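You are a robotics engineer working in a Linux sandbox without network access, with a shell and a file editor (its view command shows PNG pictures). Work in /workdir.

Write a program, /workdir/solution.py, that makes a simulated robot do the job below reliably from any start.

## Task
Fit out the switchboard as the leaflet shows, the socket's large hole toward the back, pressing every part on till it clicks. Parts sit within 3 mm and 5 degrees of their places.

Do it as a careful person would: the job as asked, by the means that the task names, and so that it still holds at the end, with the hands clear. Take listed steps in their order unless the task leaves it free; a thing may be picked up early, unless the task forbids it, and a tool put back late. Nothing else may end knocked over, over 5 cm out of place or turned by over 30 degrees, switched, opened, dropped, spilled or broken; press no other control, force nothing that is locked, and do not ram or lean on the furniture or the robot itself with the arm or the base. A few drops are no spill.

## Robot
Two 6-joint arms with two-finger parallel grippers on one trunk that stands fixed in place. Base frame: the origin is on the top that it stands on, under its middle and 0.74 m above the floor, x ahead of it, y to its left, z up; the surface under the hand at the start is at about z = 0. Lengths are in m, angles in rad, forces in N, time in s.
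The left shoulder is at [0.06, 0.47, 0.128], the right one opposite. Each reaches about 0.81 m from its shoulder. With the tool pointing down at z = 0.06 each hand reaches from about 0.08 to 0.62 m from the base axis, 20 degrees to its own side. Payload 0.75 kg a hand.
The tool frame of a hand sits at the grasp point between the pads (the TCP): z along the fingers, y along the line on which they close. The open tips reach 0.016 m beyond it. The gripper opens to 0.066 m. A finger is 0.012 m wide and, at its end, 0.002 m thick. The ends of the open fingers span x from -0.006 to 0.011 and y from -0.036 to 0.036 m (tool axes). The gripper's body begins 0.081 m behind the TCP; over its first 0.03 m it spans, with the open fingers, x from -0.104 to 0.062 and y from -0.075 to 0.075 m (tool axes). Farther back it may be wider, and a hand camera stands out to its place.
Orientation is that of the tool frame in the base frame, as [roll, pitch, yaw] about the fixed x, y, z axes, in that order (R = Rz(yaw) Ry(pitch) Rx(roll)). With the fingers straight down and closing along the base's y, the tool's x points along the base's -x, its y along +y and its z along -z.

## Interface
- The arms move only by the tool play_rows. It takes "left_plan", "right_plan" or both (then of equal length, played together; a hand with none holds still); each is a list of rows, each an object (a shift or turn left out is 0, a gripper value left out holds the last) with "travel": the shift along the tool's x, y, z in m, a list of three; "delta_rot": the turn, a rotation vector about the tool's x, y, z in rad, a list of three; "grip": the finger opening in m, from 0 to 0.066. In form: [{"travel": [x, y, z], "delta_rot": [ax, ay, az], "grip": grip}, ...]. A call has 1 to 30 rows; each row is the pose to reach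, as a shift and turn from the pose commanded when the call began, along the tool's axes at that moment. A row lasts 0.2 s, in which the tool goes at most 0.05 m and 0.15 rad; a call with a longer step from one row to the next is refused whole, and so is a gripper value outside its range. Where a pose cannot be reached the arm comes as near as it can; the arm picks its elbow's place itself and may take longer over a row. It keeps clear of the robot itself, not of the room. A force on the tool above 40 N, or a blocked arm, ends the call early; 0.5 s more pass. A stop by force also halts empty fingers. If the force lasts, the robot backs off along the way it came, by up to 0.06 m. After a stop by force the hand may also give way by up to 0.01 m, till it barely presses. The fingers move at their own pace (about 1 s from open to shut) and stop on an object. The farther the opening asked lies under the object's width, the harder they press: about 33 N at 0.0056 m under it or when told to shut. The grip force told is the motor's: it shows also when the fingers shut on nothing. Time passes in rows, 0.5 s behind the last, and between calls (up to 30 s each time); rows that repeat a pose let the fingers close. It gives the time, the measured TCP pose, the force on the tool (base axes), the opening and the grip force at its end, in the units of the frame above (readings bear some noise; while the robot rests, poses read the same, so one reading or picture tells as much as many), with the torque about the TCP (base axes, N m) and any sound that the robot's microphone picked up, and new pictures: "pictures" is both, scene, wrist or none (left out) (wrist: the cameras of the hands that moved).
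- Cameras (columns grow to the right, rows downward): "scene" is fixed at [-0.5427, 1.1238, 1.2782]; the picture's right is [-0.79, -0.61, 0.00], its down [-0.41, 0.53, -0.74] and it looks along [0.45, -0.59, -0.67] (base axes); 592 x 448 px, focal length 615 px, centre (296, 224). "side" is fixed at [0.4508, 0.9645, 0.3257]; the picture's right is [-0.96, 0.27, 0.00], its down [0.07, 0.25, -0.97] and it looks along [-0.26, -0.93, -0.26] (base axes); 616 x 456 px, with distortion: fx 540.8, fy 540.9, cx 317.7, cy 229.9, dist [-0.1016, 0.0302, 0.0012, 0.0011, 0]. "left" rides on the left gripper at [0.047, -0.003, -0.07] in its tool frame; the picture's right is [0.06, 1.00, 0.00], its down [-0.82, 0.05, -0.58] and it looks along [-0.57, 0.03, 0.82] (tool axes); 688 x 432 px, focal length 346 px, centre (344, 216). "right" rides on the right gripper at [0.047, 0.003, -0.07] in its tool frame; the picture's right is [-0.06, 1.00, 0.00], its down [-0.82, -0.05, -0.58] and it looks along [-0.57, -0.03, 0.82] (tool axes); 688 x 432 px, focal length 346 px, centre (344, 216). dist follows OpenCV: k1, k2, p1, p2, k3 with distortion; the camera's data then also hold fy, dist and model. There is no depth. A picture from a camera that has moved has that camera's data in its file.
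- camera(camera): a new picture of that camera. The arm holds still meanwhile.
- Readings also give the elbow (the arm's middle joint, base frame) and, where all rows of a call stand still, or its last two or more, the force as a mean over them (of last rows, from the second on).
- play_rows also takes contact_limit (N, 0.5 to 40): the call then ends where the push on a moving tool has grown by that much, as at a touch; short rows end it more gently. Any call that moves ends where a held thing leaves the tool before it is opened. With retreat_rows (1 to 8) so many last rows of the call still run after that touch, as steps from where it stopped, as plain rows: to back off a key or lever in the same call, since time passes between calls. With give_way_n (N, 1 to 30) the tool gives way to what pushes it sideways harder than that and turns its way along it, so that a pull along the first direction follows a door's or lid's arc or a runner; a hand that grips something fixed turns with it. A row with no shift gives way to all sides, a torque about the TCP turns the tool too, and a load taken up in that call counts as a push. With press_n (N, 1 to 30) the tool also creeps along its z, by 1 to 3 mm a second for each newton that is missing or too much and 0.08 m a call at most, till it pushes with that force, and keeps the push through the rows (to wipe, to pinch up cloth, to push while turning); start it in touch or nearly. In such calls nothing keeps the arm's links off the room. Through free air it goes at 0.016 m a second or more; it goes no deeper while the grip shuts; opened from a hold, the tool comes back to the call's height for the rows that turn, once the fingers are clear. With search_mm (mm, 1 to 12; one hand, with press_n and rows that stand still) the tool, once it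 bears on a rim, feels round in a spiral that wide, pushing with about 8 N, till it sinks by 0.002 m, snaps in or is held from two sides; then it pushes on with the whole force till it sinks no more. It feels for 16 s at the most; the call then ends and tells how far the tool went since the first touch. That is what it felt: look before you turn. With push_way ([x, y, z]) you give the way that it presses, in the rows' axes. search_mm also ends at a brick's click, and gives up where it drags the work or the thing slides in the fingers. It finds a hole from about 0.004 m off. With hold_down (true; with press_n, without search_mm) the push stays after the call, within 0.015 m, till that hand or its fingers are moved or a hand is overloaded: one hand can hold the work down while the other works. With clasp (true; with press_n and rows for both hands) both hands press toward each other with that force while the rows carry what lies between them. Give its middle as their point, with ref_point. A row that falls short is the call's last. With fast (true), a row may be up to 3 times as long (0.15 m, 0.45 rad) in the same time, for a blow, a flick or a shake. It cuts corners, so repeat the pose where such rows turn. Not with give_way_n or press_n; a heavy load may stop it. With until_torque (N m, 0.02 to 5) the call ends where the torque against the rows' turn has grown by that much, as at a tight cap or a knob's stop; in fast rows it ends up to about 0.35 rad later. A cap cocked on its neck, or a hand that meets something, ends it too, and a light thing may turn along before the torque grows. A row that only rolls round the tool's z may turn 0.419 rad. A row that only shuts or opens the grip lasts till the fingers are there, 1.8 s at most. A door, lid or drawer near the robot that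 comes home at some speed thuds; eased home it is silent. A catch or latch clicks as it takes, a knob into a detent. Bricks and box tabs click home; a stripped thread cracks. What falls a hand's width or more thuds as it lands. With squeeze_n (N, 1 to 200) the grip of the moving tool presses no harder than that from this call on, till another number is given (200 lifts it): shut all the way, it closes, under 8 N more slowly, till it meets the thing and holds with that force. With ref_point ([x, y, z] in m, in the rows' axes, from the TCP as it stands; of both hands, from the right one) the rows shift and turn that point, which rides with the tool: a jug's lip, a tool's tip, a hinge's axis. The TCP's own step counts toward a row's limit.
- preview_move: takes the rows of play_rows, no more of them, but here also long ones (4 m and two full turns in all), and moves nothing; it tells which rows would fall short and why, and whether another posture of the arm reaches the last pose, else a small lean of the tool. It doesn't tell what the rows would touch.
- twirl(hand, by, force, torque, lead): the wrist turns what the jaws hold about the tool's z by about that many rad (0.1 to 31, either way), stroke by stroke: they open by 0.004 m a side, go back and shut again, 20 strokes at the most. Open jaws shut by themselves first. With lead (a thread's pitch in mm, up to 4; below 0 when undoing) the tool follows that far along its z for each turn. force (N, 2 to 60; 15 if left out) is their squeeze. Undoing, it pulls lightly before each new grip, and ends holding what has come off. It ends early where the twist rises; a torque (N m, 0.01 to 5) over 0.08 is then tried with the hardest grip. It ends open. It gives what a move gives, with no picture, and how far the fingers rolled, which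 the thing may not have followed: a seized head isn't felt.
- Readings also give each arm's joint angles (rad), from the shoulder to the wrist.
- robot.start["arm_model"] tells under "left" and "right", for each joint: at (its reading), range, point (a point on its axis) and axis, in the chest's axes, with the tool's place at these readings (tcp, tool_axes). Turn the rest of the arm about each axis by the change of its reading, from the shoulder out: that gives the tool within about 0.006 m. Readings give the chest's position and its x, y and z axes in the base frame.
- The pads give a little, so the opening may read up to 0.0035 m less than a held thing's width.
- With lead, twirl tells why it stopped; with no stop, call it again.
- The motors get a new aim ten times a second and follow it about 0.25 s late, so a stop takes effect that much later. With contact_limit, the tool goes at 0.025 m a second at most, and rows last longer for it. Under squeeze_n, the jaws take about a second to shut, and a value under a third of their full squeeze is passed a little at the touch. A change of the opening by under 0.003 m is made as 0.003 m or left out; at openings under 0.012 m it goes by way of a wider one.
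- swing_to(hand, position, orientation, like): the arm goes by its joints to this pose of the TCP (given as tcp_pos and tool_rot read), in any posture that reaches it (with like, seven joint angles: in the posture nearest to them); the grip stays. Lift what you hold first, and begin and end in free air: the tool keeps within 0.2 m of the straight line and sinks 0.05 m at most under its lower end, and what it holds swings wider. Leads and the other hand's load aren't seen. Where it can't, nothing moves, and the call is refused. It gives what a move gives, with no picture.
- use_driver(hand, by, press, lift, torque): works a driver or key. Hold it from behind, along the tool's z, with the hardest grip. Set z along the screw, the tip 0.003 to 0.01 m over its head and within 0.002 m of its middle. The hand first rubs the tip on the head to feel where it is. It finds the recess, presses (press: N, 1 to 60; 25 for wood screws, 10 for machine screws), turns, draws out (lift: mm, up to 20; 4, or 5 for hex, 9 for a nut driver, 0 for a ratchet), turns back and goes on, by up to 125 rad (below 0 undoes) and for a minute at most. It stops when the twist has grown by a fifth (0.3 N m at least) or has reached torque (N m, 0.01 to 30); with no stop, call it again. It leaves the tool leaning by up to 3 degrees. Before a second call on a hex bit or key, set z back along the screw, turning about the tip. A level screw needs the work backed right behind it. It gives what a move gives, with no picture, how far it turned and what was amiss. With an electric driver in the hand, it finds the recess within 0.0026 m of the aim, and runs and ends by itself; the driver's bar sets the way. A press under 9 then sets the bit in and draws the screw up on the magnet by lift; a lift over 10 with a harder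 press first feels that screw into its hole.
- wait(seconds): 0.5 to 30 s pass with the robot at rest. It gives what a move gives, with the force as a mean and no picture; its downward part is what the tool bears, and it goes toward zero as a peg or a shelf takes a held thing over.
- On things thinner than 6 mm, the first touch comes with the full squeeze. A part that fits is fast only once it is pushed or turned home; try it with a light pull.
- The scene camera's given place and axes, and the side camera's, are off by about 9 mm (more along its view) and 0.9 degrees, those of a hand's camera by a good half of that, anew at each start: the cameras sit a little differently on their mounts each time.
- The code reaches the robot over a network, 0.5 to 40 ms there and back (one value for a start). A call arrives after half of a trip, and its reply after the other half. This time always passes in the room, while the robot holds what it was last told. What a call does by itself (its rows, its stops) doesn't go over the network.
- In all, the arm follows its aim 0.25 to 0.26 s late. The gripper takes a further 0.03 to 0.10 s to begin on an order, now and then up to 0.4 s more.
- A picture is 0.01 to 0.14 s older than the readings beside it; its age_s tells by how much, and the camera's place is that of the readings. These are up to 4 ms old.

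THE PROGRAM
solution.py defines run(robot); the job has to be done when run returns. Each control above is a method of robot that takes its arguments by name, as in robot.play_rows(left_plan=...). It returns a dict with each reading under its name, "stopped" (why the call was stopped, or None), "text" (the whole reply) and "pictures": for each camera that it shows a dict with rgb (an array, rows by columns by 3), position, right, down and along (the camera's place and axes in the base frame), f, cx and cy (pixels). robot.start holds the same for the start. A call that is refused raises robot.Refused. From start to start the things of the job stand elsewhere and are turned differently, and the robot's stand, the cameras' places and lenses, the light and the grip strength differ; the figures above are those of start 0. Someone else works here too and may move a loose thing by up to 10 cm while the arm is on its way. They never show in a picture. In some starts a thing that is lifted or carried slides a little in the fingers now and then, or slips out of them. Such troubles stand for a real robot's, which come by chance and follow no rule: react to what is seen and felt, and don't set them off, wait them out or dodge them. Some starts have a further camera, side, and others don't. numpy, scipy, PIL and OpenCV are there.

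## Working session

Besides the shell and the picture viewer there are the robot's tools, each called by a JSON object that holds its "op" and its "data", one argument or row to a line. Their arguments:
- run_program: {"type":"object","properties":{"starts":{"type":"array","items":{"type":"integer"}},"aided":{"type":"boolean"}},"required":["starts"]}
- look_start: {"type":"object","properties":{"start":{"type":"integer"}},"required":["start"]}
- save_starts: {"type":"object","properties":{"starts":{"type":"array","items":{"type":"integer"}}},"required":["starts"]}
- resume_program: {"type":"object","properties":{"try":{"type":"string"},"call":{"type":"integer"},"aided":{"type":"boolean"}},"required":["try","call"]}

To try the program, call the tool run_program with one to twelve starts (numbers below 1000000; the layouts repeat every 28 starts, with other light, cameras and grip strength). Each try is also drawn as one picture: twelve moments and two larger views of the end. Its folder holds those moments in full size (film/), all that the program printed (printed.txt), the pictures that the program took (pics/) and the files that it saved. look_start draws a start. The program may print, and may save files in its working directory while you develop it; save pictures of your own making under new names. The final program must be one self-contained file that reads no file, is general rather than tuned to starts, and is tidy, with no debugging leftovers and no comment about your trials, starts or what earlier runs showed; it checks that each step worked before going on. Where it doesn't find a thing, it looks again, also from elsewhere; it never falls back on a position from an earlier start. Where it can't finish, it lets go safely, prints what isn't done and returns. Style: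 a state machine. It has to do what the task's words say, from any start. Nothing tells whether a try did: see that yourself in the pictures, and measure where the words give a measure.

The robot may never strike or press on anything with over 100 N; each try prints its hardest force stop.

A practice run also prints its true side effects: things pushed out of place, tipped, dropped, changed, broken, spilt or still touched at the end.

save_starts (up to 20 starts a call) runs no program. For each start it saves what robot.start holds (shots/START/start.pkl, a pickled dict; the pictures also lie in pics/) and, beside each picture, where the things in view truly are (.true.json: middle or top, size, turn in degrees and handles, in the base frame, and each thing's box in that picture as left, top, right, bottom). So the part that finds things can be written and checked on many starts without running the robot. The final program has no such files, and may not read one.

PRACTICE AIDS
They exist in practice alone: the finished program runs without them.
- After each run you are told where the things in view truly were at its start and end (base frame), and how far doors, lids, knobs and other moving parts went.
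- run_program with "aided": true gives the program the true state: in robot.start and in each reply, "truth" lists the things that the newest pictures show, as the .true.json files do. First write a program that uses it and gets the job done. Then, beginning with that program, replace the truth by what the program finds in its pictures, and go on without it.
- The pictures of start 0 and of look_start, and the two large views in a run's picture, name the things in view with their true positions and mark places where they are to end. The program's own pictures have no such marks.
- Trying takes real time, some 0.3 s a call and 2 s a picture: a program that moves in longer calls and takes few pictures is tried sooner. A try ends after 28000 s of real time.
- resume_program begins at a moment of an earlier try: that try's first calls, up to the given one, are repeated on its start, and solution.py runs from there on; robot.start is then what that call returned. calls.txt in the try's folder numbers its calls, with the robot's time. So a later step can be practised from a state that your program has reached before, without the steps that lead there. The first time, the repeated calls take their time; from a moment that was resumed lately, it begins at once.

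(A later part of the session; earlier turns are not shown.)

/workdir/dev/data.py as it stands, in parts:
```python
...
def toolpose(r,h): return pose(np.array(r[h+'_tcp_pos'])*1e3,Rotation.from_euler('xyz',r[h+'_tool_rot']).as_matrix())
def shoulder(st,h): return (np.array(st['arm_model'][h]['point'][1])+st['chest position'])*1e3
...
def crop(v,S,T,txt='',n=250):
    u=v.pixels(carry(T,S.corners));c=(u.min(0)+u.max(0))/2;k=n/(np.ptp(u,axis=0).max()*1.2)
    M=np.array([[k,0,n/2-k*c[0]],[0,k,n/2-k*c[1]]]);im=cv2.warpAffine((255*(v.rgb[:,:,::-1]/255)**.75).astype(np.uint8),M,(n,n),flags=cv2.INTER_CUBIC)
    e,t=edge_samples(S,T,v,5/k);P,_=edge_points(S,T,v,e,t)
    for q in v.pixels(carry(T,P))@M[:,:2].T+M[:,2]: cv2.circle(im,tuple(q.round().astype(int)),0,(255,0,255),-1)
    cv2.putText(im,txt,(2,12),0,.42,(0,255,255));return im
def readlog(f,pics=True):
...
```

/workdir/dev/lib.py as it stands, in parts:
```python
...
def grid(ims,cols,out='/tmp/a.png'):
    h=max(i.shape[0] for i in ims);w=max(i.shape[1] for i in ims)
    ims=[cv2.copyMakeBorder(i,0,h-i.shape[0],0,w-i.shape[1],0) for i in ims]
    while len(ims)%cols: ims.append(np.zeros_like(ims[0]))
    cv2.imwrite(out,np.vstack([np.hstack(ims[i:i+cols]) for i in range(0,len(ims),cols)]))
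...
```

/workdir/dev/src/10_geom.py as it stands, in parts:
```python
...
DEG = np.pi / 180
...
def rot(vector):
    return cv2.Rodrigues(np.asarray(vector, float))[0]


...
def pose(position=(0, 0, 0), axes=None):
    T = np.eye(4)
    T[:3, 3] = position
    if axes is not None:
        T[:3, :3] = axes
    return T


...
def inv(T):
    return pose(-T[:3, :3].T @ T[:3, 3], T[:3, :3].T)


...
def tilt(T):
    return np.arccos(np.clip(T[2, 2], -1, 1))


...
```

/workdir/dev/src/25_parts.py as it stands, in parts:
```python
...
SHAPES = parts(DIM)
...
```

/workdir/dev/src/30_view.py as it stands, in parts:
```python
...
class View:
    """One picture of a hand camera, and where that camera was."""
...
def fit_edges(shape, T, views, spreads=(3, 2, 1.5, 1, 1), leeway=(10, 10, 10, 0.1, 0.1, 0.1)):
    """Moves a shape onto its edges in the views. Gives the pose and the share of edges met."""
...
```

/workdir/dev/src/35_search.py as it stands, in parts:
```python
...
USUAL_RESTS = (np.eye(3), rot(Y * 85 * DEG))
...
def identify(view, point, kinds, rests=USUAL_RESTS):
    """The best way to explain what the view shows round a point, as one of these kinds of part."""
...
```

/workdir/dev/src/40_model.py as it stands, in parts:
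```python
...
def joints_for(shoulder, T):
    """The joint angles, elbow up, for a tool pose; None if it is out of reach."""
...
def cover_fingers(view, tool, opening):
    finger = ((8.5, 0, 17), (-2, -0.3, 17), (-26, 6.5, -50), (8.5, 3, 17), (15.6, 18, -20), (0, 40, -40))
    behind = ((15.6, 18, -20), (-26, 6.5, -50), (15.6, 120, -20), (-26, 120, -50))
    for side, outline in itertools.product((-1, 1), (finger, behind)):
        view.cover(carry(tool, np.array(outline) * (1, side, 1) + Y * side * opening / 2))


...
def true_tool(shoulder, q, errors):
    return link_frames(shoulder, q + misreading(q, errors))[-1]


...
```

```bash
cd /workdir/dev; cat build.py rec.py lib.py data.py x2.py; ls src; cat src/0*
```

```text
import sys,glob
s=''.join(open(f).read() for f in sorted(glob.glob('/workdir/dev/src/*.py')))
if len(sys.argv)>1: s=s.replace('def run(robot)','def main(robot)')+open('/workdir/dev/rec.py').read()+''.join(open('/workdir/dev/'+f).read() for f in sys.argv[1:] if f!='dev')
open('/workdir/solution.py','w').write(s)


# ---- development only ----
import pickle, time, traceback
class Recorder:
    def __init__(s, robot):
        s._r = robot; s.start = robot.start; s.Refused = robot.Refused
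        s._f = open('log.pkl', 'wb'); s.n = 0; s.put('start', {}, robot.start)
    def put(s, name, k, r):
        r = dict(r)
        if 'pictures' in r: r['pictures'] = {c: {**p, 'rgb': cv2.imencode('.png', p['rgb'])[1]} for c, p in r['pictures'].items() if c in ('left', 'right')}
        r['wall'] = time.time(); pickle.dump((name, k, r), s._f); s._f.flush(); s.n += 1
    def __getattr__(s, name):
        def call(**k):
            r = getattr(s._r, name)(**k)
            if name != 'preview_move': s.put(name, k, r); s.last = r
            return r
        return call
_log = None
def log(*a):
    global _log
    if _log is None: _log = open('notes.txt', 'w'); np.set_printoptions(suppress=True, linewidth=200, precision=2)
    print('[%d]' % (REC.n - 1), *a, file=_log, flush=True)
def run(robot):
    global REC
    REC = Recorder(robot)
    try: main(REC)
    except Exception:
        log(traceback.format_exc()); print(traceback.format_exc()[-600:])
import glob,os,pickle,sys,time
_d=os.path.dirname(os.path.abspath(__file__))
for _f in sorted(glob.glob(_d+'/src/*.py')): exec(compile(open(_f).read(),_f,'exec'),globals())
np.set_printoptions(suppress=True,linewidth=200,precision=2)
def draw(view,items,sc=2,im=None):
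    if im is None:
        im=view.rgb[:,:,::-1].copy();im[view.blind>0]=im[view.blind>0]*.6+(40,0,40)
        im=cv2.resize(im.astype(np.uint8),None,fx=sc,fy=sc,interpolation=cv2.INTER_CUBIC)
    for S,T,txt in items:
        e,t=edge_samples(S,T,view,2);P,_=edge_points(S,T,view,e,t)
        for q in view.pixels(carry(T,P)): cv2.circle(im,tuple(((q+.5)*sc-.5).round().astype(int)),0,(255,0,255),-1)
        if txt: cv2.putText(im,txt,tuple((view.pixels(T[:3,3])*sc+(-30,-14*sc)).astype(int)),0,.45,(0,255,255),1)
    return im
def grid(ims,cols,out='/tmp/a.png'):
    h=max(i.shape[0] for i in ims);w=max(i.shape[1] for i in ims)
    ims=[cv2.copyMakeBorder(i,0,h-i.shape[0],0,w-i.shape[1],0) for i in ims]
    while len(ims)%cols: ims.append(np.zeros_like(ims[0]))
    cv2.imwrite(out,np.vstack([np.hstack(ims[i:i+cols]) for i in range(0,len(ims),cols)]))
NAMES={'red main switch':'main','white switch module':'switch','green bell push':'bell','orange neon indicator':'neon','black fuse base':'base','grey fan regulator':'regulator','three pin socket module':'socket','black regulator knob':'knob','china fuse carrier':'carrier','gold cover frame':'frame'}
from lib import *
def campose(p): return pose(np.array(p['position'])*1e3,Rotation.from_matrix(np.array([p['right'],p['down'],p['along']]).T).as_matrix())
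def toolpose(r,h): return pose(np.array(r[h+'_tcp_pos'])*1e3,Rotation.from_euler('xyz',r[h+'_tool_rot']).as_matrix())
def shoulder(st,h): return (np.array(st['arm_model'][h]['point'][1])+st['chest position'])*1e3
def boxtruth(st):
    b=[t for t in st['truth'] if t['name']=='switchboard box'][0]
    return pose(np.array(b['centre'])*1e3+(0,0,19),rot([0,0,np.radians(b['yaw'])]))
def views(sel=None):
    CAL=pickle.load(open('/tmp/cal.pkl','rb'));cur=None
    for (f,h),(sh,M,cast,e,S) in CAL.items():
        if f!=cur: log=pickle.load(open(f,'rb'));cur=f
        st=log[0][2];W=boxtruth(st);G=np.eye(4)
        if S:
            B=true_tool(sh,S[0][0],e)@S[0][1];a=np.arctan2(*(W[:3,3]-sh)[1::-1])-np.arctan2(*(B[:3,3]-sh)[1::-1])
            e=e.copy();e[0]-=a
        for i,(n,k,r) in enumerate(log):
            if h not in r.get('pictures',{}) or i==0 or r[h+'_opening']<.06 or ('21' in f and i>54) or (sel and not sel(f,h,i)): continue
            tool=true_tool(sh,joints_for(sh,toolpose(r,h)),e);v=View(r['pictures'][h],tool@M,cast);cover_fingers(v,tool,r[h+'_opening']*1e3)
            v.tag=f'{f[12:-8]}{h[0]}{i}';v.truth=[t for t in r.get('truth',[]) if t['name'] in NAMES];v.box=W;v.tool=tool;v.cal=bool(S)
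            yield v
def mkview(o):
    v=View(dict(rgb=o['rgb'],f=345.9,cx=344,cy=216),o['cam'],o['cast']);v.blind=o['blind'].astype(np.uint8);return v
def crop(v,S,T,txt='',n=250):
    u=v.pixels(carry(T,S.corners));c=(u.min(0)+u.max(0))/2;k=n/(np.ptp(u,axis=0).max()*1.2)
    M=np.array([[k,0,n/2-k*c[0]],[0,k,n/2-k*c[1]]]);im=cv2.warpAffine((255*(v.rgb[:,:,::-1]/255)**.75).astype(np.uint8),M,(n,n),flags=cv2.INTER_CUBIC)
    e,t=edge_samples(S,T,v,5/k);P,_=edge_points(S,T,v,e,t)
    for q in v.pixels(carry(T,P))@M[:,:2].T+M[:,2]: cv2.circle(im,tuple(q.round().astype(int)),0,(255,0,255),-1)
    cv2.putText(im,txt,(2,12),0,.42,(0,255,255));return im
def readlog(f,pics=True):
    out=[]
    with open(f if f.endswith('.pkl') else glob.glob('/workdir/runs/%s*'%f)[0]+'/log.pkl','rb') as h:
        while True:
            try: n,k,r=pickle.load(h)
            except (EOFError,pickle.UnpicklingError): return out
            if pics:
                for p in r.get('pictures',{}).values(): p['rgb']=cv2.imdecode(p['rgb'],1)
            out.append((n,k,r))
def extra(a): return {k:v for k,v in a.reply.items() if not k.startswith(('left_','right_','chest')) and k not in('text','pictures','truth','t') and v}
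def calibrate(a):
    s=a.side;P=[]
    for x,y in((300,380),(260,250)):
        a.go(pose((x,s*y,240),down(-s*20*DEG,15*DEG)),grip=WIDE);P.append(a.picture())
    a.cast=colour_cast(P);a.mount,met=find_mount(P,[a.opening],a.mount,a.cast)
    box=pose((270,-20,38),rot(-Z*np.pi/2));S=[]
    for d,yaw,pitch in((260,0,10),(260,60,20),(180,-90,0),(200,-150,10),(200,0,0),(220,30,35)):
        a.go(a.viewpoint(box[:3,3],d,s*yaw*DEG,pitch*DEG));v=a.view();T,m=find_box(v,box)
        if T is not None:
            S.append((a.q,inv(a.tool)@T));a.errors,w=find_joint_errors(a.shoulder,S);box=a.tool@S[-1][1]
            box=pose(np.r_[box[:2,3],38],rot(Z*np.arctan2(box[1,0],box[0,0])))
        log(a.name,'box',m,box[:3,3],a.errors*1e3,w)
    return box
def park(a): a.go(pose(np.r_[a.tool[:2,3],200],a.tool[:3,:3]),pose((300,a.side*380,220),down(0)))
def main(robot):
    L,R=Arm(robot,'left'),Arm(robot,'right');park(R);a=L;box=calibrate(a)
    pickle.dump((a.errors,a.mount,a.cast,box),open('cal.pkl','wb'))
    for kind,k,sg,mode in(('neon',2.5,1,dict(press_n=15)),('switch',2.5,-1,dict(press_n=20,search_mm=3)),('socket',5,-1,dict(press_n=20,search_mm=3))):
        t=[t for t in robot.start['truth']+robot.last['truth'] if NAMES.get(t['name'])==kind and t['tilt']==0 and t['centre'][1]>0.1][0];c=np.array(t['centre'])*1e3;S=SHAPES[kind]
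        a.go(pose(np.r_[a.tool[:2,3],110],a.tool[:3,:3]),pose(c+Z*65,down(-np.pi/2,5*DEG)),grip=WIDE)
        v=a.view();s=identify(v,c,[kind],USUAL_RESTS[:1]);T,met=fit_edges(S,s.T,[v],(5,4,3,2,1.5,1,1),(10,10,10,.2,.2,.2));log(kind,T[:3,3],tilt(T)/DEG,met)
        G=min((T@turn(Z*f)@pose((2,0,18.8),rot(Y*np.pi)) for f in(0,np.pi)),key=lambda G:np.linalg.norm(gap(G,a.tool)[3:]));
        G=pose(T[:3,3]+Z*18.8,G[:3,:3])@pose((-2,0,0))
        a.go(moved(G,Z*18),within=1.5);log('pre',gap(moved(G,Z*18),a.tool)*U)
        a.go(G,within=1);log('at',gap(G,a.tool)*U)
        a.grip(0);log('grip',a.opening,a.reply['left_gripper_force'],extra(a));H=inv(a.tool)@T
        a.go(moved(G,Z*70));v=a.view();T2,met=fit_edges(S,a.tool@H,[v],(5,4,3,2,1.5,1,1));log('hand',gap(H,inv(a.tool)@T2)*U,met,a.opening);H=inv(a.tool)@T2
        def seat(box):
            P=box@pose((sg*(k-3)*22.5,sg*37.9,0))
            return min((P@turn(Z*f) for f in(0,np.pi)),key=lambda P:np.linalg.norm(gap(P@inv(H),a.tool)[3:]))
        a.go(moved(seat(box),Z*60)@inv(H),moved(seat(box),Z*35)@inv(H))
        for h in(24,17):
            v=a.view();T2,met=fit_edges(S,a.tool@H,[v]);dH=gap(H,inv(a.tool)@T2)*U;H=inv(a.tool)@T2;v.cover(carry(T2,S.corners))
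            B,m=fit_edges(BOX,box,[v],(6,4,3,2,1.5,1,1));log('box',gap(box,B)*U,m,'H',dH,met,'off',gap(seat(B),T2)*U);box=B
            a.go(moved(seat(box),Z*h)@inv(H),within=.6,tries=5);log('h',h,gap(seat(box),a.tool@H)*U)
        v=a.view();T2,met=fit_edges(S,a.tool@H,[v]);v.cover(carry(T2,S.corners));B,m=fit_edges(BOX,box,[v]);log('seen',gap(seat(B),T2)*U,m,met)
        for i in range(2):
            a.play([a.aim]*15,**mode);log(mode,gap(seat(box),a.tool@H)*U,a.reply['left_wrist_force'],a.reply['t'],extra(a))
            v=a.view();T2,met=fit_edges(S,a.tool@H,[v],(5,4,3,2,1.5,1,1));v.cover(carry(T2,S.corners));B,m=fit_edges(BOX,box,[v],(6,4,3,2,1.5,1,1));log('seen',gap(seat(B),T2)*U,m,met,'slid',gap(H,inv(a.tool)@T2)*U,'box',gap(box,B)*U)
            if gap(seat(B),T2)[2]<1: break
            mode=dict(press_n=25,search_mm=3)
        a.grip(56);a.go(moved(a.tool,Z*50));a.view();log([(t['centre'],t['yaw'],t['tilt']) for t in robot.last['truth'] if NAMES.get(t['name'])==kind])
    print(a.reply['t'])
U=np.array([1,1,1,57.3,57.3,57.3])
NAMES={'red main switch':'main','white switch module':'switch','green bell push':'bell','orange neon indicator':'neon','black fuse base':'base','grey fan regulator':'regulator','three pin socket module':'socket','black regulator knob':'knob','china fuse carrier':'carrier','gold cover frame':'frame'}
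10_geom.py
20_shape.py
25_parts.py
30_view.py
35_search.py
40_model.py
50_arm.pycat: 'src/0*': No such file or directory
```

```bash
cd /workdir/dev; cat ../runs/009_start0/notes.txt; python3 -c "
from data import *
L=readlog('009_start0')
ims=[]
for i,(n,k,r) in enumerate(L):
    if n=='camera': print(i,end=' ')
for i in (20,27):
    ims.append(L[i][2]['pictures']['left']['rgb'][:,:,::-1])
grid([cv2.resize(i,None,fx=1.4,fy=1.4) for i in ims],2)
"
```

```text
[7] left box 0.8889132738113403 [284.67  -3.64  38.  ] [ -0.    -9.48 -12.08  85.31 -11.69  -2.36  -0.4    1.9    3.99] 0.03508803112109008
[9] left box 0.9291232228279114 [285.68  -0.95  38.  ] [ -0.   -10.81  13.22  74.72 -35.98  51.04  -2.4    4.78   4.71] 0.9733291120855179
[11] left box 0.907556414604187 [285.36  -0.49  38.  ] [ -0.    -6.32   0.85  78.01 -23.15  18.17  -2.05   5.68   4.7 ] 1.5289165177837276
[13] left box 0.9109994769096375 [285.53  -1.23  38.  ] [ -0.    -4.31  -5.52  79.08 -20.34  10.24  -1.85   6.22   5.2 ] 2.062933702979876
[15] left box 0.9254951477050781 [285.08  -0.91  38.  ] [ -0.    -4.78  -5.57  78.28 -20.66  10.83  -1.76   6.34   4.93] 2.197072808409331
[17] left box 0.9282430410385132 [286.3   -2.15  38.  ] [ -0.    -6.51 -11.6   75.87 -19.38  19.3   -1.09   6.88   6.1 ] 2.6293952693288816
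[20] neon [249.57 198.66  19.02] 8.612748084915255 0.7143259644508362
[21] pre [ 0.14 -0.95  0.32  0.07  0.06 -0.16]
[24] at [-0.35 -0.28  0.74 -0.2  -0.04 -0.1 ]
[25] grip 43.9 33.2 {"left joints allow a turn about the tool's z of": [2.269, -3.84]}
[27] hand [  1.79   0.84   1.37  -2.42 -14.04  -1.07] 0.4977734088897705 43.9
[27] Traceback (most recent call last):
  File "solution.py", line 814, in run
    try: main(REC)
         ~~~~^^^^^
  File "solution.py", line 848, in main
    a.go(moved(seat(box),Z*60)@inv(H),moved(seat(box),Z*35)@inv(H))
    ~~~~^^^^^^^^^^^^^^^^^^^^^^^^^^^^^^^^^^^^^^^^^^^^^^^^^^^^^^^^^^^
  File "solution.py", line 745, in go
    raise Trouble(f'the {self.name} arm does not reach there')
<run_path>.Trouble: the left arm does not reach there

3 5 7 9 11 13 15 17 20 27 
```

View /tmp/a.png

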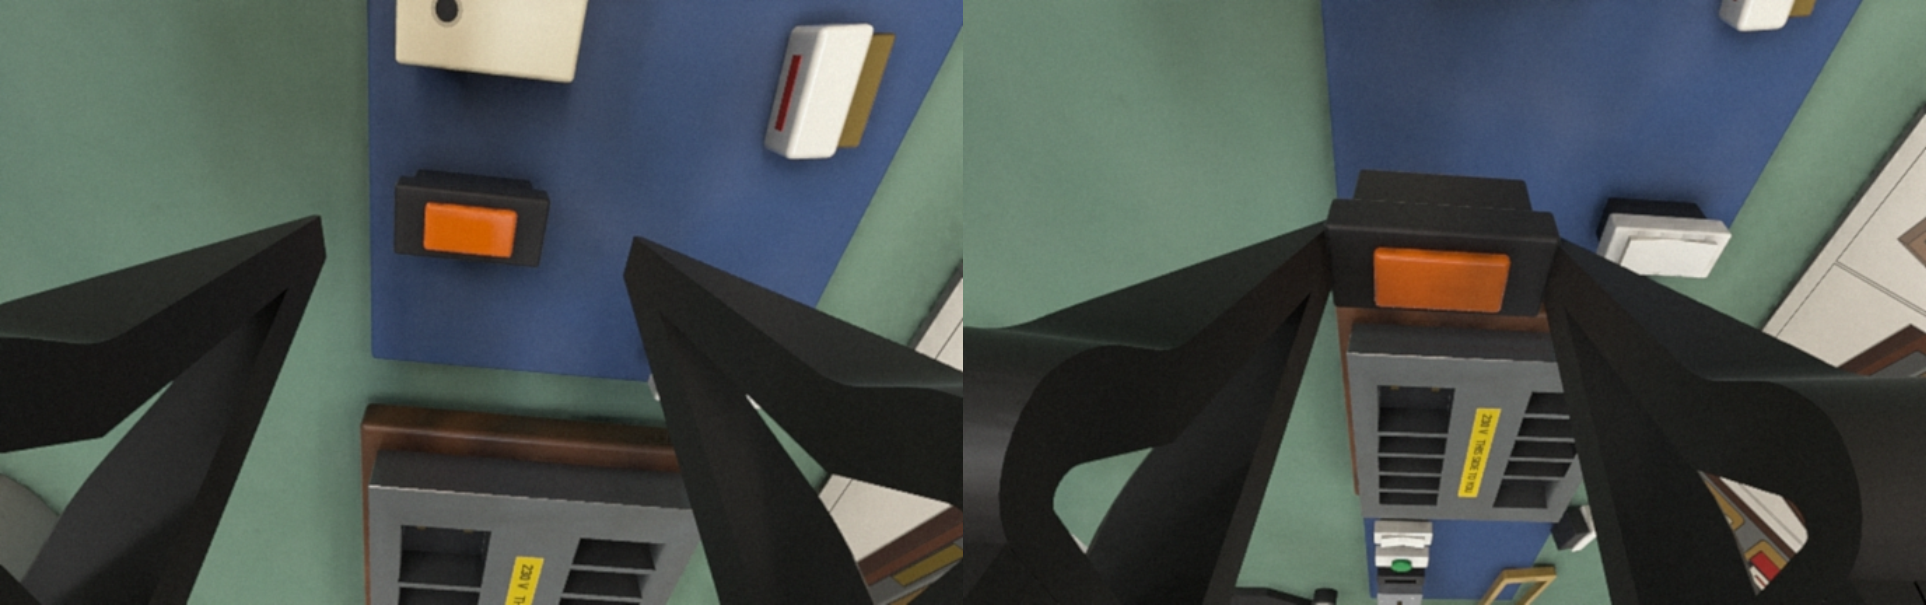

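View /workdir/start0/pics/000_scene.png

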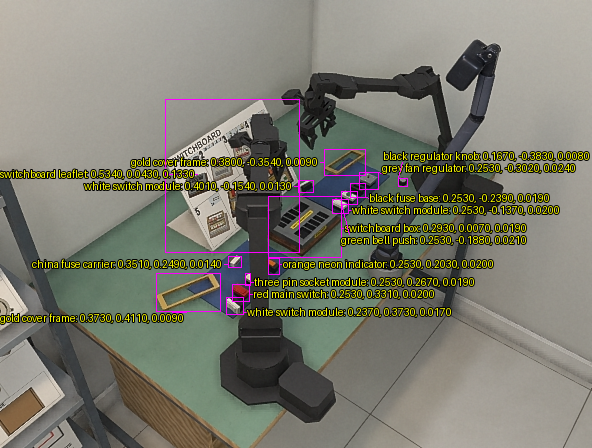

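```bash
cd /workdir/dev; cat > q1.py <<'E'
from data import *
L=readlog('009_start0');e,M,cast,box=pickle.load(open('../runs/009_start0/cal.pkl','rb'));sh=shoulder(L[0][2],'left')
def V(i):
    r=L[i-1][2];tool=true_tool(sh,joints_for(sh,toolpose(r,'left')),e);v=View(L[i][2]['pictures']['left'],tool@M,cast);cover_fingers(v,tool,r['left_opening']*1e3);v.tool=tool;return v
S=SHAPES['neon'];v=V(20);s=identify(v,np.array([250,200,20.]),['neon'],USUAL_RESTS[:1]);print(s.T,tilt(s.T)/DEG,s.share)
ims=[crop(v,S,s.T,'ident',500)]
T,m=fit_edges(S,s.T,[v],(5,4,3,2,1.5,1,1),(10,10,10,.2,.2,.2));ims.append(crop(v,S,T,'fit %.2f %.1f'%(m,tilt(T)/DEG),500))
T0=pose(s.T[:3,3],rot(Z*np.arctan2(s.T[1,0],s.T[0,0])));T,m=fit_edges(S,T0,[v],(5,4,3,2,1.5,1,1),(10,10,10,.01,.01,.2));ims.append(crop(v,S,T,'up %.2f %.1f'%(m,tilt(T)/DEG),500));print(T)
tool=true_tool(sh,joints_for(sh,toolpose(L[25][2],'left')),e);H=inv(tool)@T
v=V(27);ims.append(crop(v,S,v.tool@H,'pred',500));T2,m=fit_edges(S,v.tool@H,[v],(5,4,3,2,1.5,1,1));ims.append(crop(v,S,T2,'hand %.2f'%m,500));print(H,inv(v.tool)@T2)
grid(ims,3)
E
python3 q1.py
```

```text
[[  0.07  -1.    -0.07 250.2 ]
 [  1.     0.07   0.   195.85]
 [  0.    -0.07   1.    18.  ]
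 [  0.     0.     0.     1.  ]] 3.99999999999995 0.4627267917502184
[[  0.03  -1.    -0.   249.36]
 [  1.     0.03   0.   199.08]
 [ -0.    -0.     1.    18.58]
 [  0.     0.     0.     1.  ]]
[[ 0.99  0.01 -0.15  5.22]
 [ 0.01 -1.    0.03 -0.5 ]
 [-0.15 -0.03 -0.99 19.09]
 [ 0.    0.    0.    1.  ]] [[ 0.97 -0.    0.24  6.17]
 [-0.   -1.   -0.    0.14]
 [ 0.24 -0.   -0.97 21.06]
 [ 0.    0.    0.    1.  ]]
```

View /tmp/a.png

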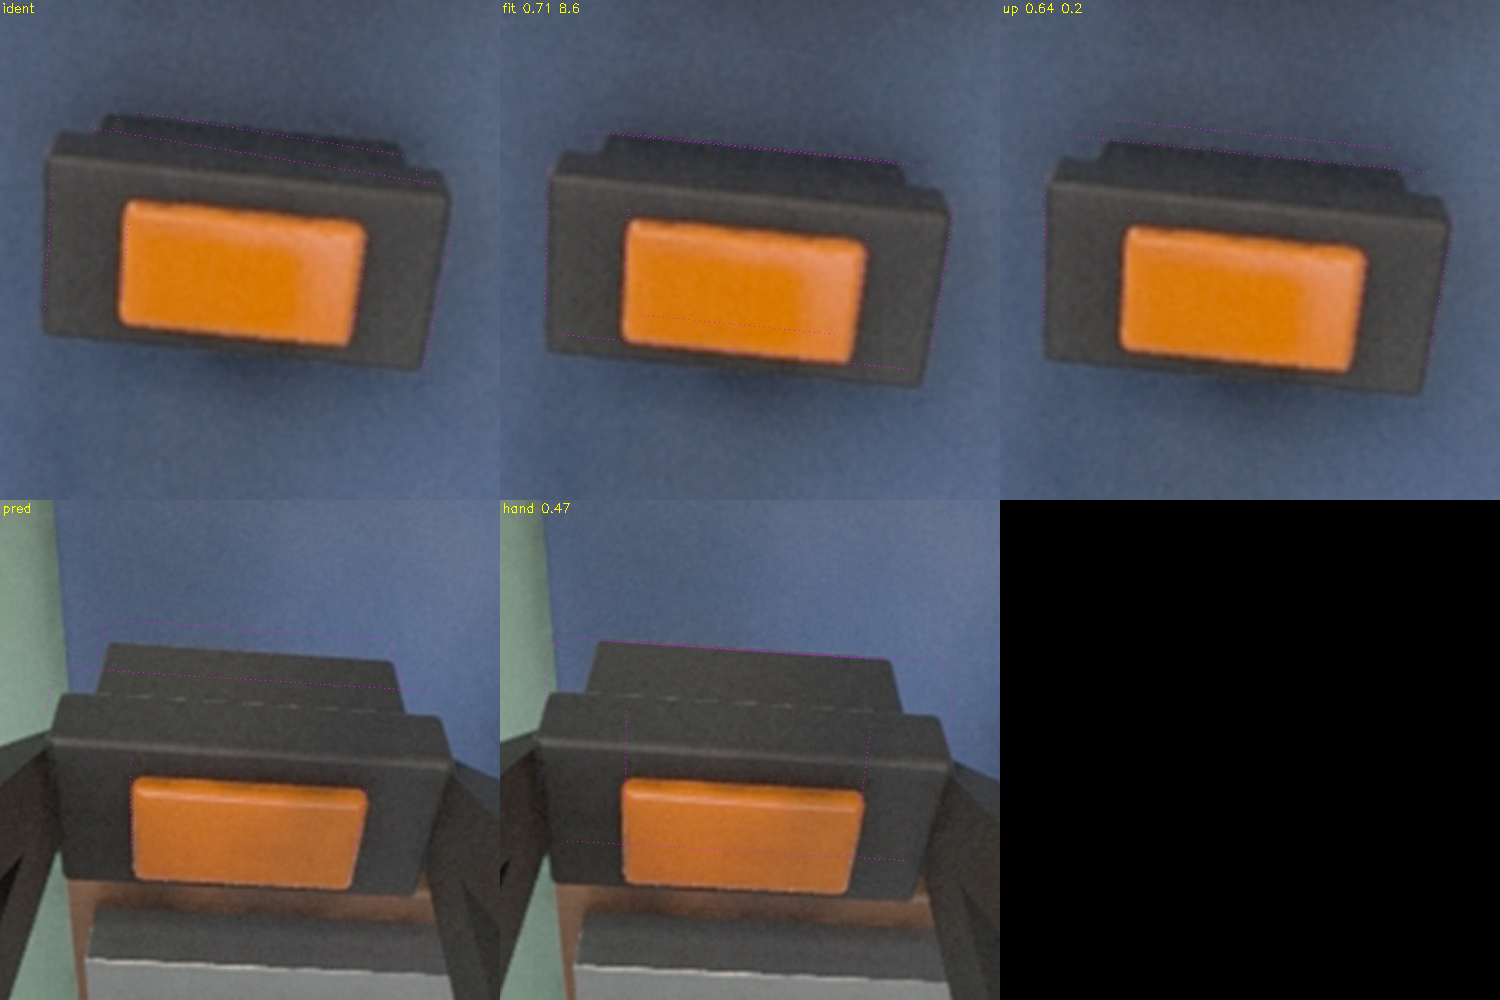

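```bash
cd /workdir/dev; cat s2.py ba2.py s3.py; python3 -c "
import pickle
c=pickle.load(open('/tmp/close.pkl','rb'));print(len(c),c[0].keys())
from collections import Counter
print(Counter(o['kind'] for o in c))"; python3 -c "
import pickle
T=pickle.load(open('/tmp/truths.pkl','rb'));print(type(T),len(T));print(T[0] if not isinstance(T,dict) else list(T.items())[0])" | cut -c1-1500; cat t1.py
```

```text
from data import *
out=[]
for v in views(lambda f,h,i:i>11):
    v.cover(carry(v.box,BOX.corners))
    tr=v.truth
    if not tr: continue
    for t in tr:
        c=np.array(t['centre'])*1e3;k=NAMES[t['name']];u=v.pixels(c)
        if np.linalg.norm(c-v.camera[:3,3])>(215 if k!='frame' else 300) or not v.sees(u[None])[0] or not 40<u[1]<380 or not 120<u[0]<570: continue
        S=SHAPES[k];s=identify(v,c,[k],USUAL_RESTS[:1] if t['tilt']<40 else USUAL_RESTS[1:])
        if s is None: print(v.tag,k,'none');continue
        T=s.T
        if t['tilt']==0:
            R=rot(Z*np.arctan2(T[1,0],T[0,0]));T=pose(s.middle-R@S.middle,R)
        T,met=fit_edges(S,T,[v],(5,4,3,2,1.5,1,1),(10,10,10)+((.01,.01,.1) if t['tilt']==0 else (.2,.2,.2)))
        w=Window(v,c,48 if k!='frame' else 150)
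        v.__dict__.pop('likeness',None);v.__dict__.pop('ground',None)
        out.append(dict(k=k,T=T,met=met,t=t,tag=v.tag,rgb=v.rgb.astype(np.uint8),cam=v.camera,cast=v.cast,blind=v.blind>0,cal=v.cal,share=s.share))
pickle.dump(out,open('/tmp/close.pkl','wb'))
for k in SHAPES:
    o=[x for x in out if x['k']==k];print(k,len(o),sum(x['t']['tilt']>40 for x in o),np.percentile([x['met'] for x in o],[10,50,90]))
from data import *
def ba(O,d,free,rounds=3):
    d=dict(d)
    for rd in range(rounds):
        SS=parts(d);Sd=[parts({**d,k:d[k]+.01}) for k in free];H=np.zeros((len(free),)*2);g=np.zeros(len(free));rs=[]
        for o in O:
            v=o.get('v') or mkview(o);S=SS[o['k']];up=o.get('up')
            T,met=fit_edges(S,o['T'],[v],(2,1.5,1),(10,10,10)+((.005,.005,.1) if up else (.2,.2,.2)));o['T']=T;o['met']=met
            if met<.5: continue
            e,t=edge_samples(S,T,v);P,n=edge_points(S,T,v,e,t);W=carry(T,P);u=v.pixels(W)
            r,w=find_edges(v,u,n,S.edges[5][e],1.3);w=w/(1+(r/.7)**2)
            L=carry(inv(v.camera),W);way=np.c_[n,-(n*L[:,:2]).sum(1)/L[:,2]]*v.focal/L[:,2:]@v.camera[:3,:3].T
            Jp=np.c_[way,np.cross(W-T[:3,3],way)]
            Jd=np.array([((v.pixels(carry(T,edge_points(s[o['k']],T,v,e,t)[0]))-u)*n).sum(1)/.01 for s in Sd]).T
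            A=Jp.T@(Jp*w[:,None])+np.diag([1e-3]*3+[1]*3);gp=Jp.T@(w*r)
            if up:
                k=1/.005**2;A[3,3]+=k;A[4,4]+=k;gp[3:5]+=k*np.cross(T[:3,2],Z)[:2]
            B=Jp.T@(Jd*w[:,None]);H+=Jd.T@(Jd*w[:,None])-B.T@np.linalg.solve(A,B);g+=Jd.T@(w*r)-B.T@np.linalg.solve(A,gp);rs.append(r)
        dx=np.linalg.solve(H+np.eye(len(free))*1,g)
        for k,x in zip(free,dx): d[k]+=x
    sd=np.sqrt(np.diag(np.linalg.inv(H+np.eye(len(free))*1e-3)))
    print('med %.3f'%np.median(np.abs(np.concatenate(rs))),' '.join('%s=%.2f(%.2f)'%(k,d[k],s*.3) for k,s in zip(free,sd)))
    return d
if __name__=='__main__':
    O=[o for o in pickle.load(open('/tmp/close.pkl','rb')) if o['cal']]
    for o in O:
        o['up']=o['t']['tilt']==0
        if o['up']: o['T']=pose(o['T'][:3,3],rot(Z*np.arctan2(o['T'][1,0],o['T'][0,0])))
    sel=lambda *k:[o for o in O if o['k'] in k and (k[0]=='frame' or np.linalg.norm(o['T'][:3,3]-o['cam'][:3,3])<185)]
    d=ba(sel('main','switch','bell'),DIM,'pw ph pb bw bl bh bd bz'.split())
    d=ba(sel('neon','base'),d,'nw nl nh nb sw sl'.split())
    d=ba(sel('socket','regulator'),d,'dw td th h1 y1 h2 x2 y2'.split())
    d=ba(sel('knob'),d,'kh kb cd ch'.split())
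    d=ba(sel('carrier'),d,'cw cz cb fw fl fh mw ml'.split())
    d=ba(sel('frame'),d,'Fw Fh Fa Fb Fr'.split())
    pickle.dump((O,d),open('/tmp/close2.pkl','wb'));SS=parts(d)
    for k in SS:
        o=sel(k);E=np.array([np.r_[carry(x['T'],SS[k].middle)-np.array(x['t']['centre'])*1e3,np.degrees(tilt(x['T']))-x['t']['tilt'],x['met']] for x in o]);print(k,len(o),np.median(E,0),E.std(0))
from data import *
O=pickle.load(open('/tmp/close.pkl','rb'));ims=[]
for k in SHAPES:
    o=sorted([x for x in O if x['k']==k],key=lambda x:np.linalg.norm(x['T'][:3,3]-x['cam'][:3,3]))
    up=[x for x in o if x['t']['tilt']<40];ly=[x for x in o if x['t']['tilt']>40]
    for x in (ly[:1]+up)[:3]: ims.append(crop(mkview(x),SHAPES[k],x['T'],'%s %.2f %d/%d'%(x['tag'],x['met'],np.degrees(tilt(x['T'])),x['t']['tilt']),300))
grid(ims,6)
220 dict_keys(['k', 'T', 'met', 't', 'tag', 'rgb', 'cam', 'cast', 'blind', 'cal', 'share'])
<class 'dict'> 28
(0, [{'name': 'switchboard box', 'centre': [0.293, 0.007, 0.019], 'size': [0.2, 0.156, 0.038], 'yaw': -90.0, 'tilt': 0, 'foot_top_z': [0.0, 0.038], 'box': [72, 0, 352, 131]}, {'name': 'red main switch', 'centre': [0.253, 0.331, 0.02], 'size': [0.022, 0.045, 0.028], 'yaw': -90.0, 'tilt': 0, 'foot_top_z': [0.006, 0.035], 'box': [642, 0, 688, 46]}, {'name': 'black fuse base', 'centre': [0.253, -0.239, 0.019], 'size': [0.022, 0.045, 0.025], 'yaw': -90.0, 'tilt': 0, 'foot_top_z': [0.006, 0.031]}, {'name': 'orange neon indicator', 'centre': [0.253, 0.203, 0.02], 'size': [0.022, 0.045, 0.028], 'yaw': -90.0, 'tilt': 0, 'foot_top_z': [0.006, 0.034], 'box': [471, 0, 514, 21]}, {'name': 'white switch module', 'centre': [0.253, -0.137, 0.02], 'size': [0.022, 0.045, 0.028], 'yaw': -90.0, 'tilt': 0, 'foot_top_z': [0.006, 0.035]}, {'name': 'grey fan regulator', 'centre':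 [0.253, -0.302, 0.024], 'size': [0.044, 0.045, 0.035], 'yaw': -90.0, 'tilt': 0, 'foot_top_z': [0.006, 0.041]}, {'name': 'three pin socket module', 'centre': [0.253, 0.267, 0.019], 'size': [0.044, 0.045, 0.025], 'yaw': -90.0, 'tilt': 0, 'foot_top_z': [0.006, 0.031], 'box': [542, 0, 633, 36]}, {'name': 'white switch module', 'centre': [0.237, 0.373, 0.017], 'size': [0.022, 0.045, 0.028], 'yaw': -96.0, 'tilt': 84, 'foot_top_z': [0.004, 0.029]}, {'name': 'white switch module', 'centre': [0.348, 0.155, 0.02], 'size': [0.022, 0.045, 0.028], 'yaw': -90.0, 'tilt': 0, 'foot_top_z': [0.006, 0.035], 'box': [381, 83, 420, 145]}, {'name
from data import *
import json
TR={}
for s in range(28):
    d={}
    for f in glob.glob(f'../shots/{s}/pics/*.true.json'):
        j=json.load(open(f));j=j if isinstance(j,list) else j.get('things',j)
        for t in j: d[t['name'],tuple(t['centre'])]=t
    TR[s]=list(d.values())
    b=[t for t in TR[s] if 'box' in t['name']][0];l=[t for t in TR[s] if 'leaflet' in t['name']]
    o=[(t['name'][:9],t['centre'][:2],t['tilt']) for t in TR[s] if t['name'] in NAMES and (t['centre'][0]>.385 and abs(t['centre'][1])<.3)]
    print(s,len([t for t in TR[s] if t['name'] in NAMES]),b['centre'][:2],[(np.round((np.array(t['centre'])-b['centre'])[:2]*1e3).tolist(),t['yaw']) for t in l],o)
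print(l, set(t['name'] for v in TR.values() for t in v)-set(NAMES))
pickle.dump(TR,open('/tmp/truths.pkl','wb'))Traceback (most recent call last):
  File "<string>", line 5, in <module>
    print(Counter(o['kind'] for o in c))
          ~~~~~~~^^^^^^^^^^^^^^^^^^^^^^
    self.update(iterable, **kwds)
    ~~~~~~~~~~~^^^^^^^^^^^^^^^^^^
    _count_elements(self, iterable)
    ~~~~~~~~~~~~~~~^^^^^^^^^^^^^^^^
  File "<string>", line 5, in <genexpr>
    print(Counter(o['kind'] for o in c))
                  ~^^^^^^^^
KeyError: 'kind'
```

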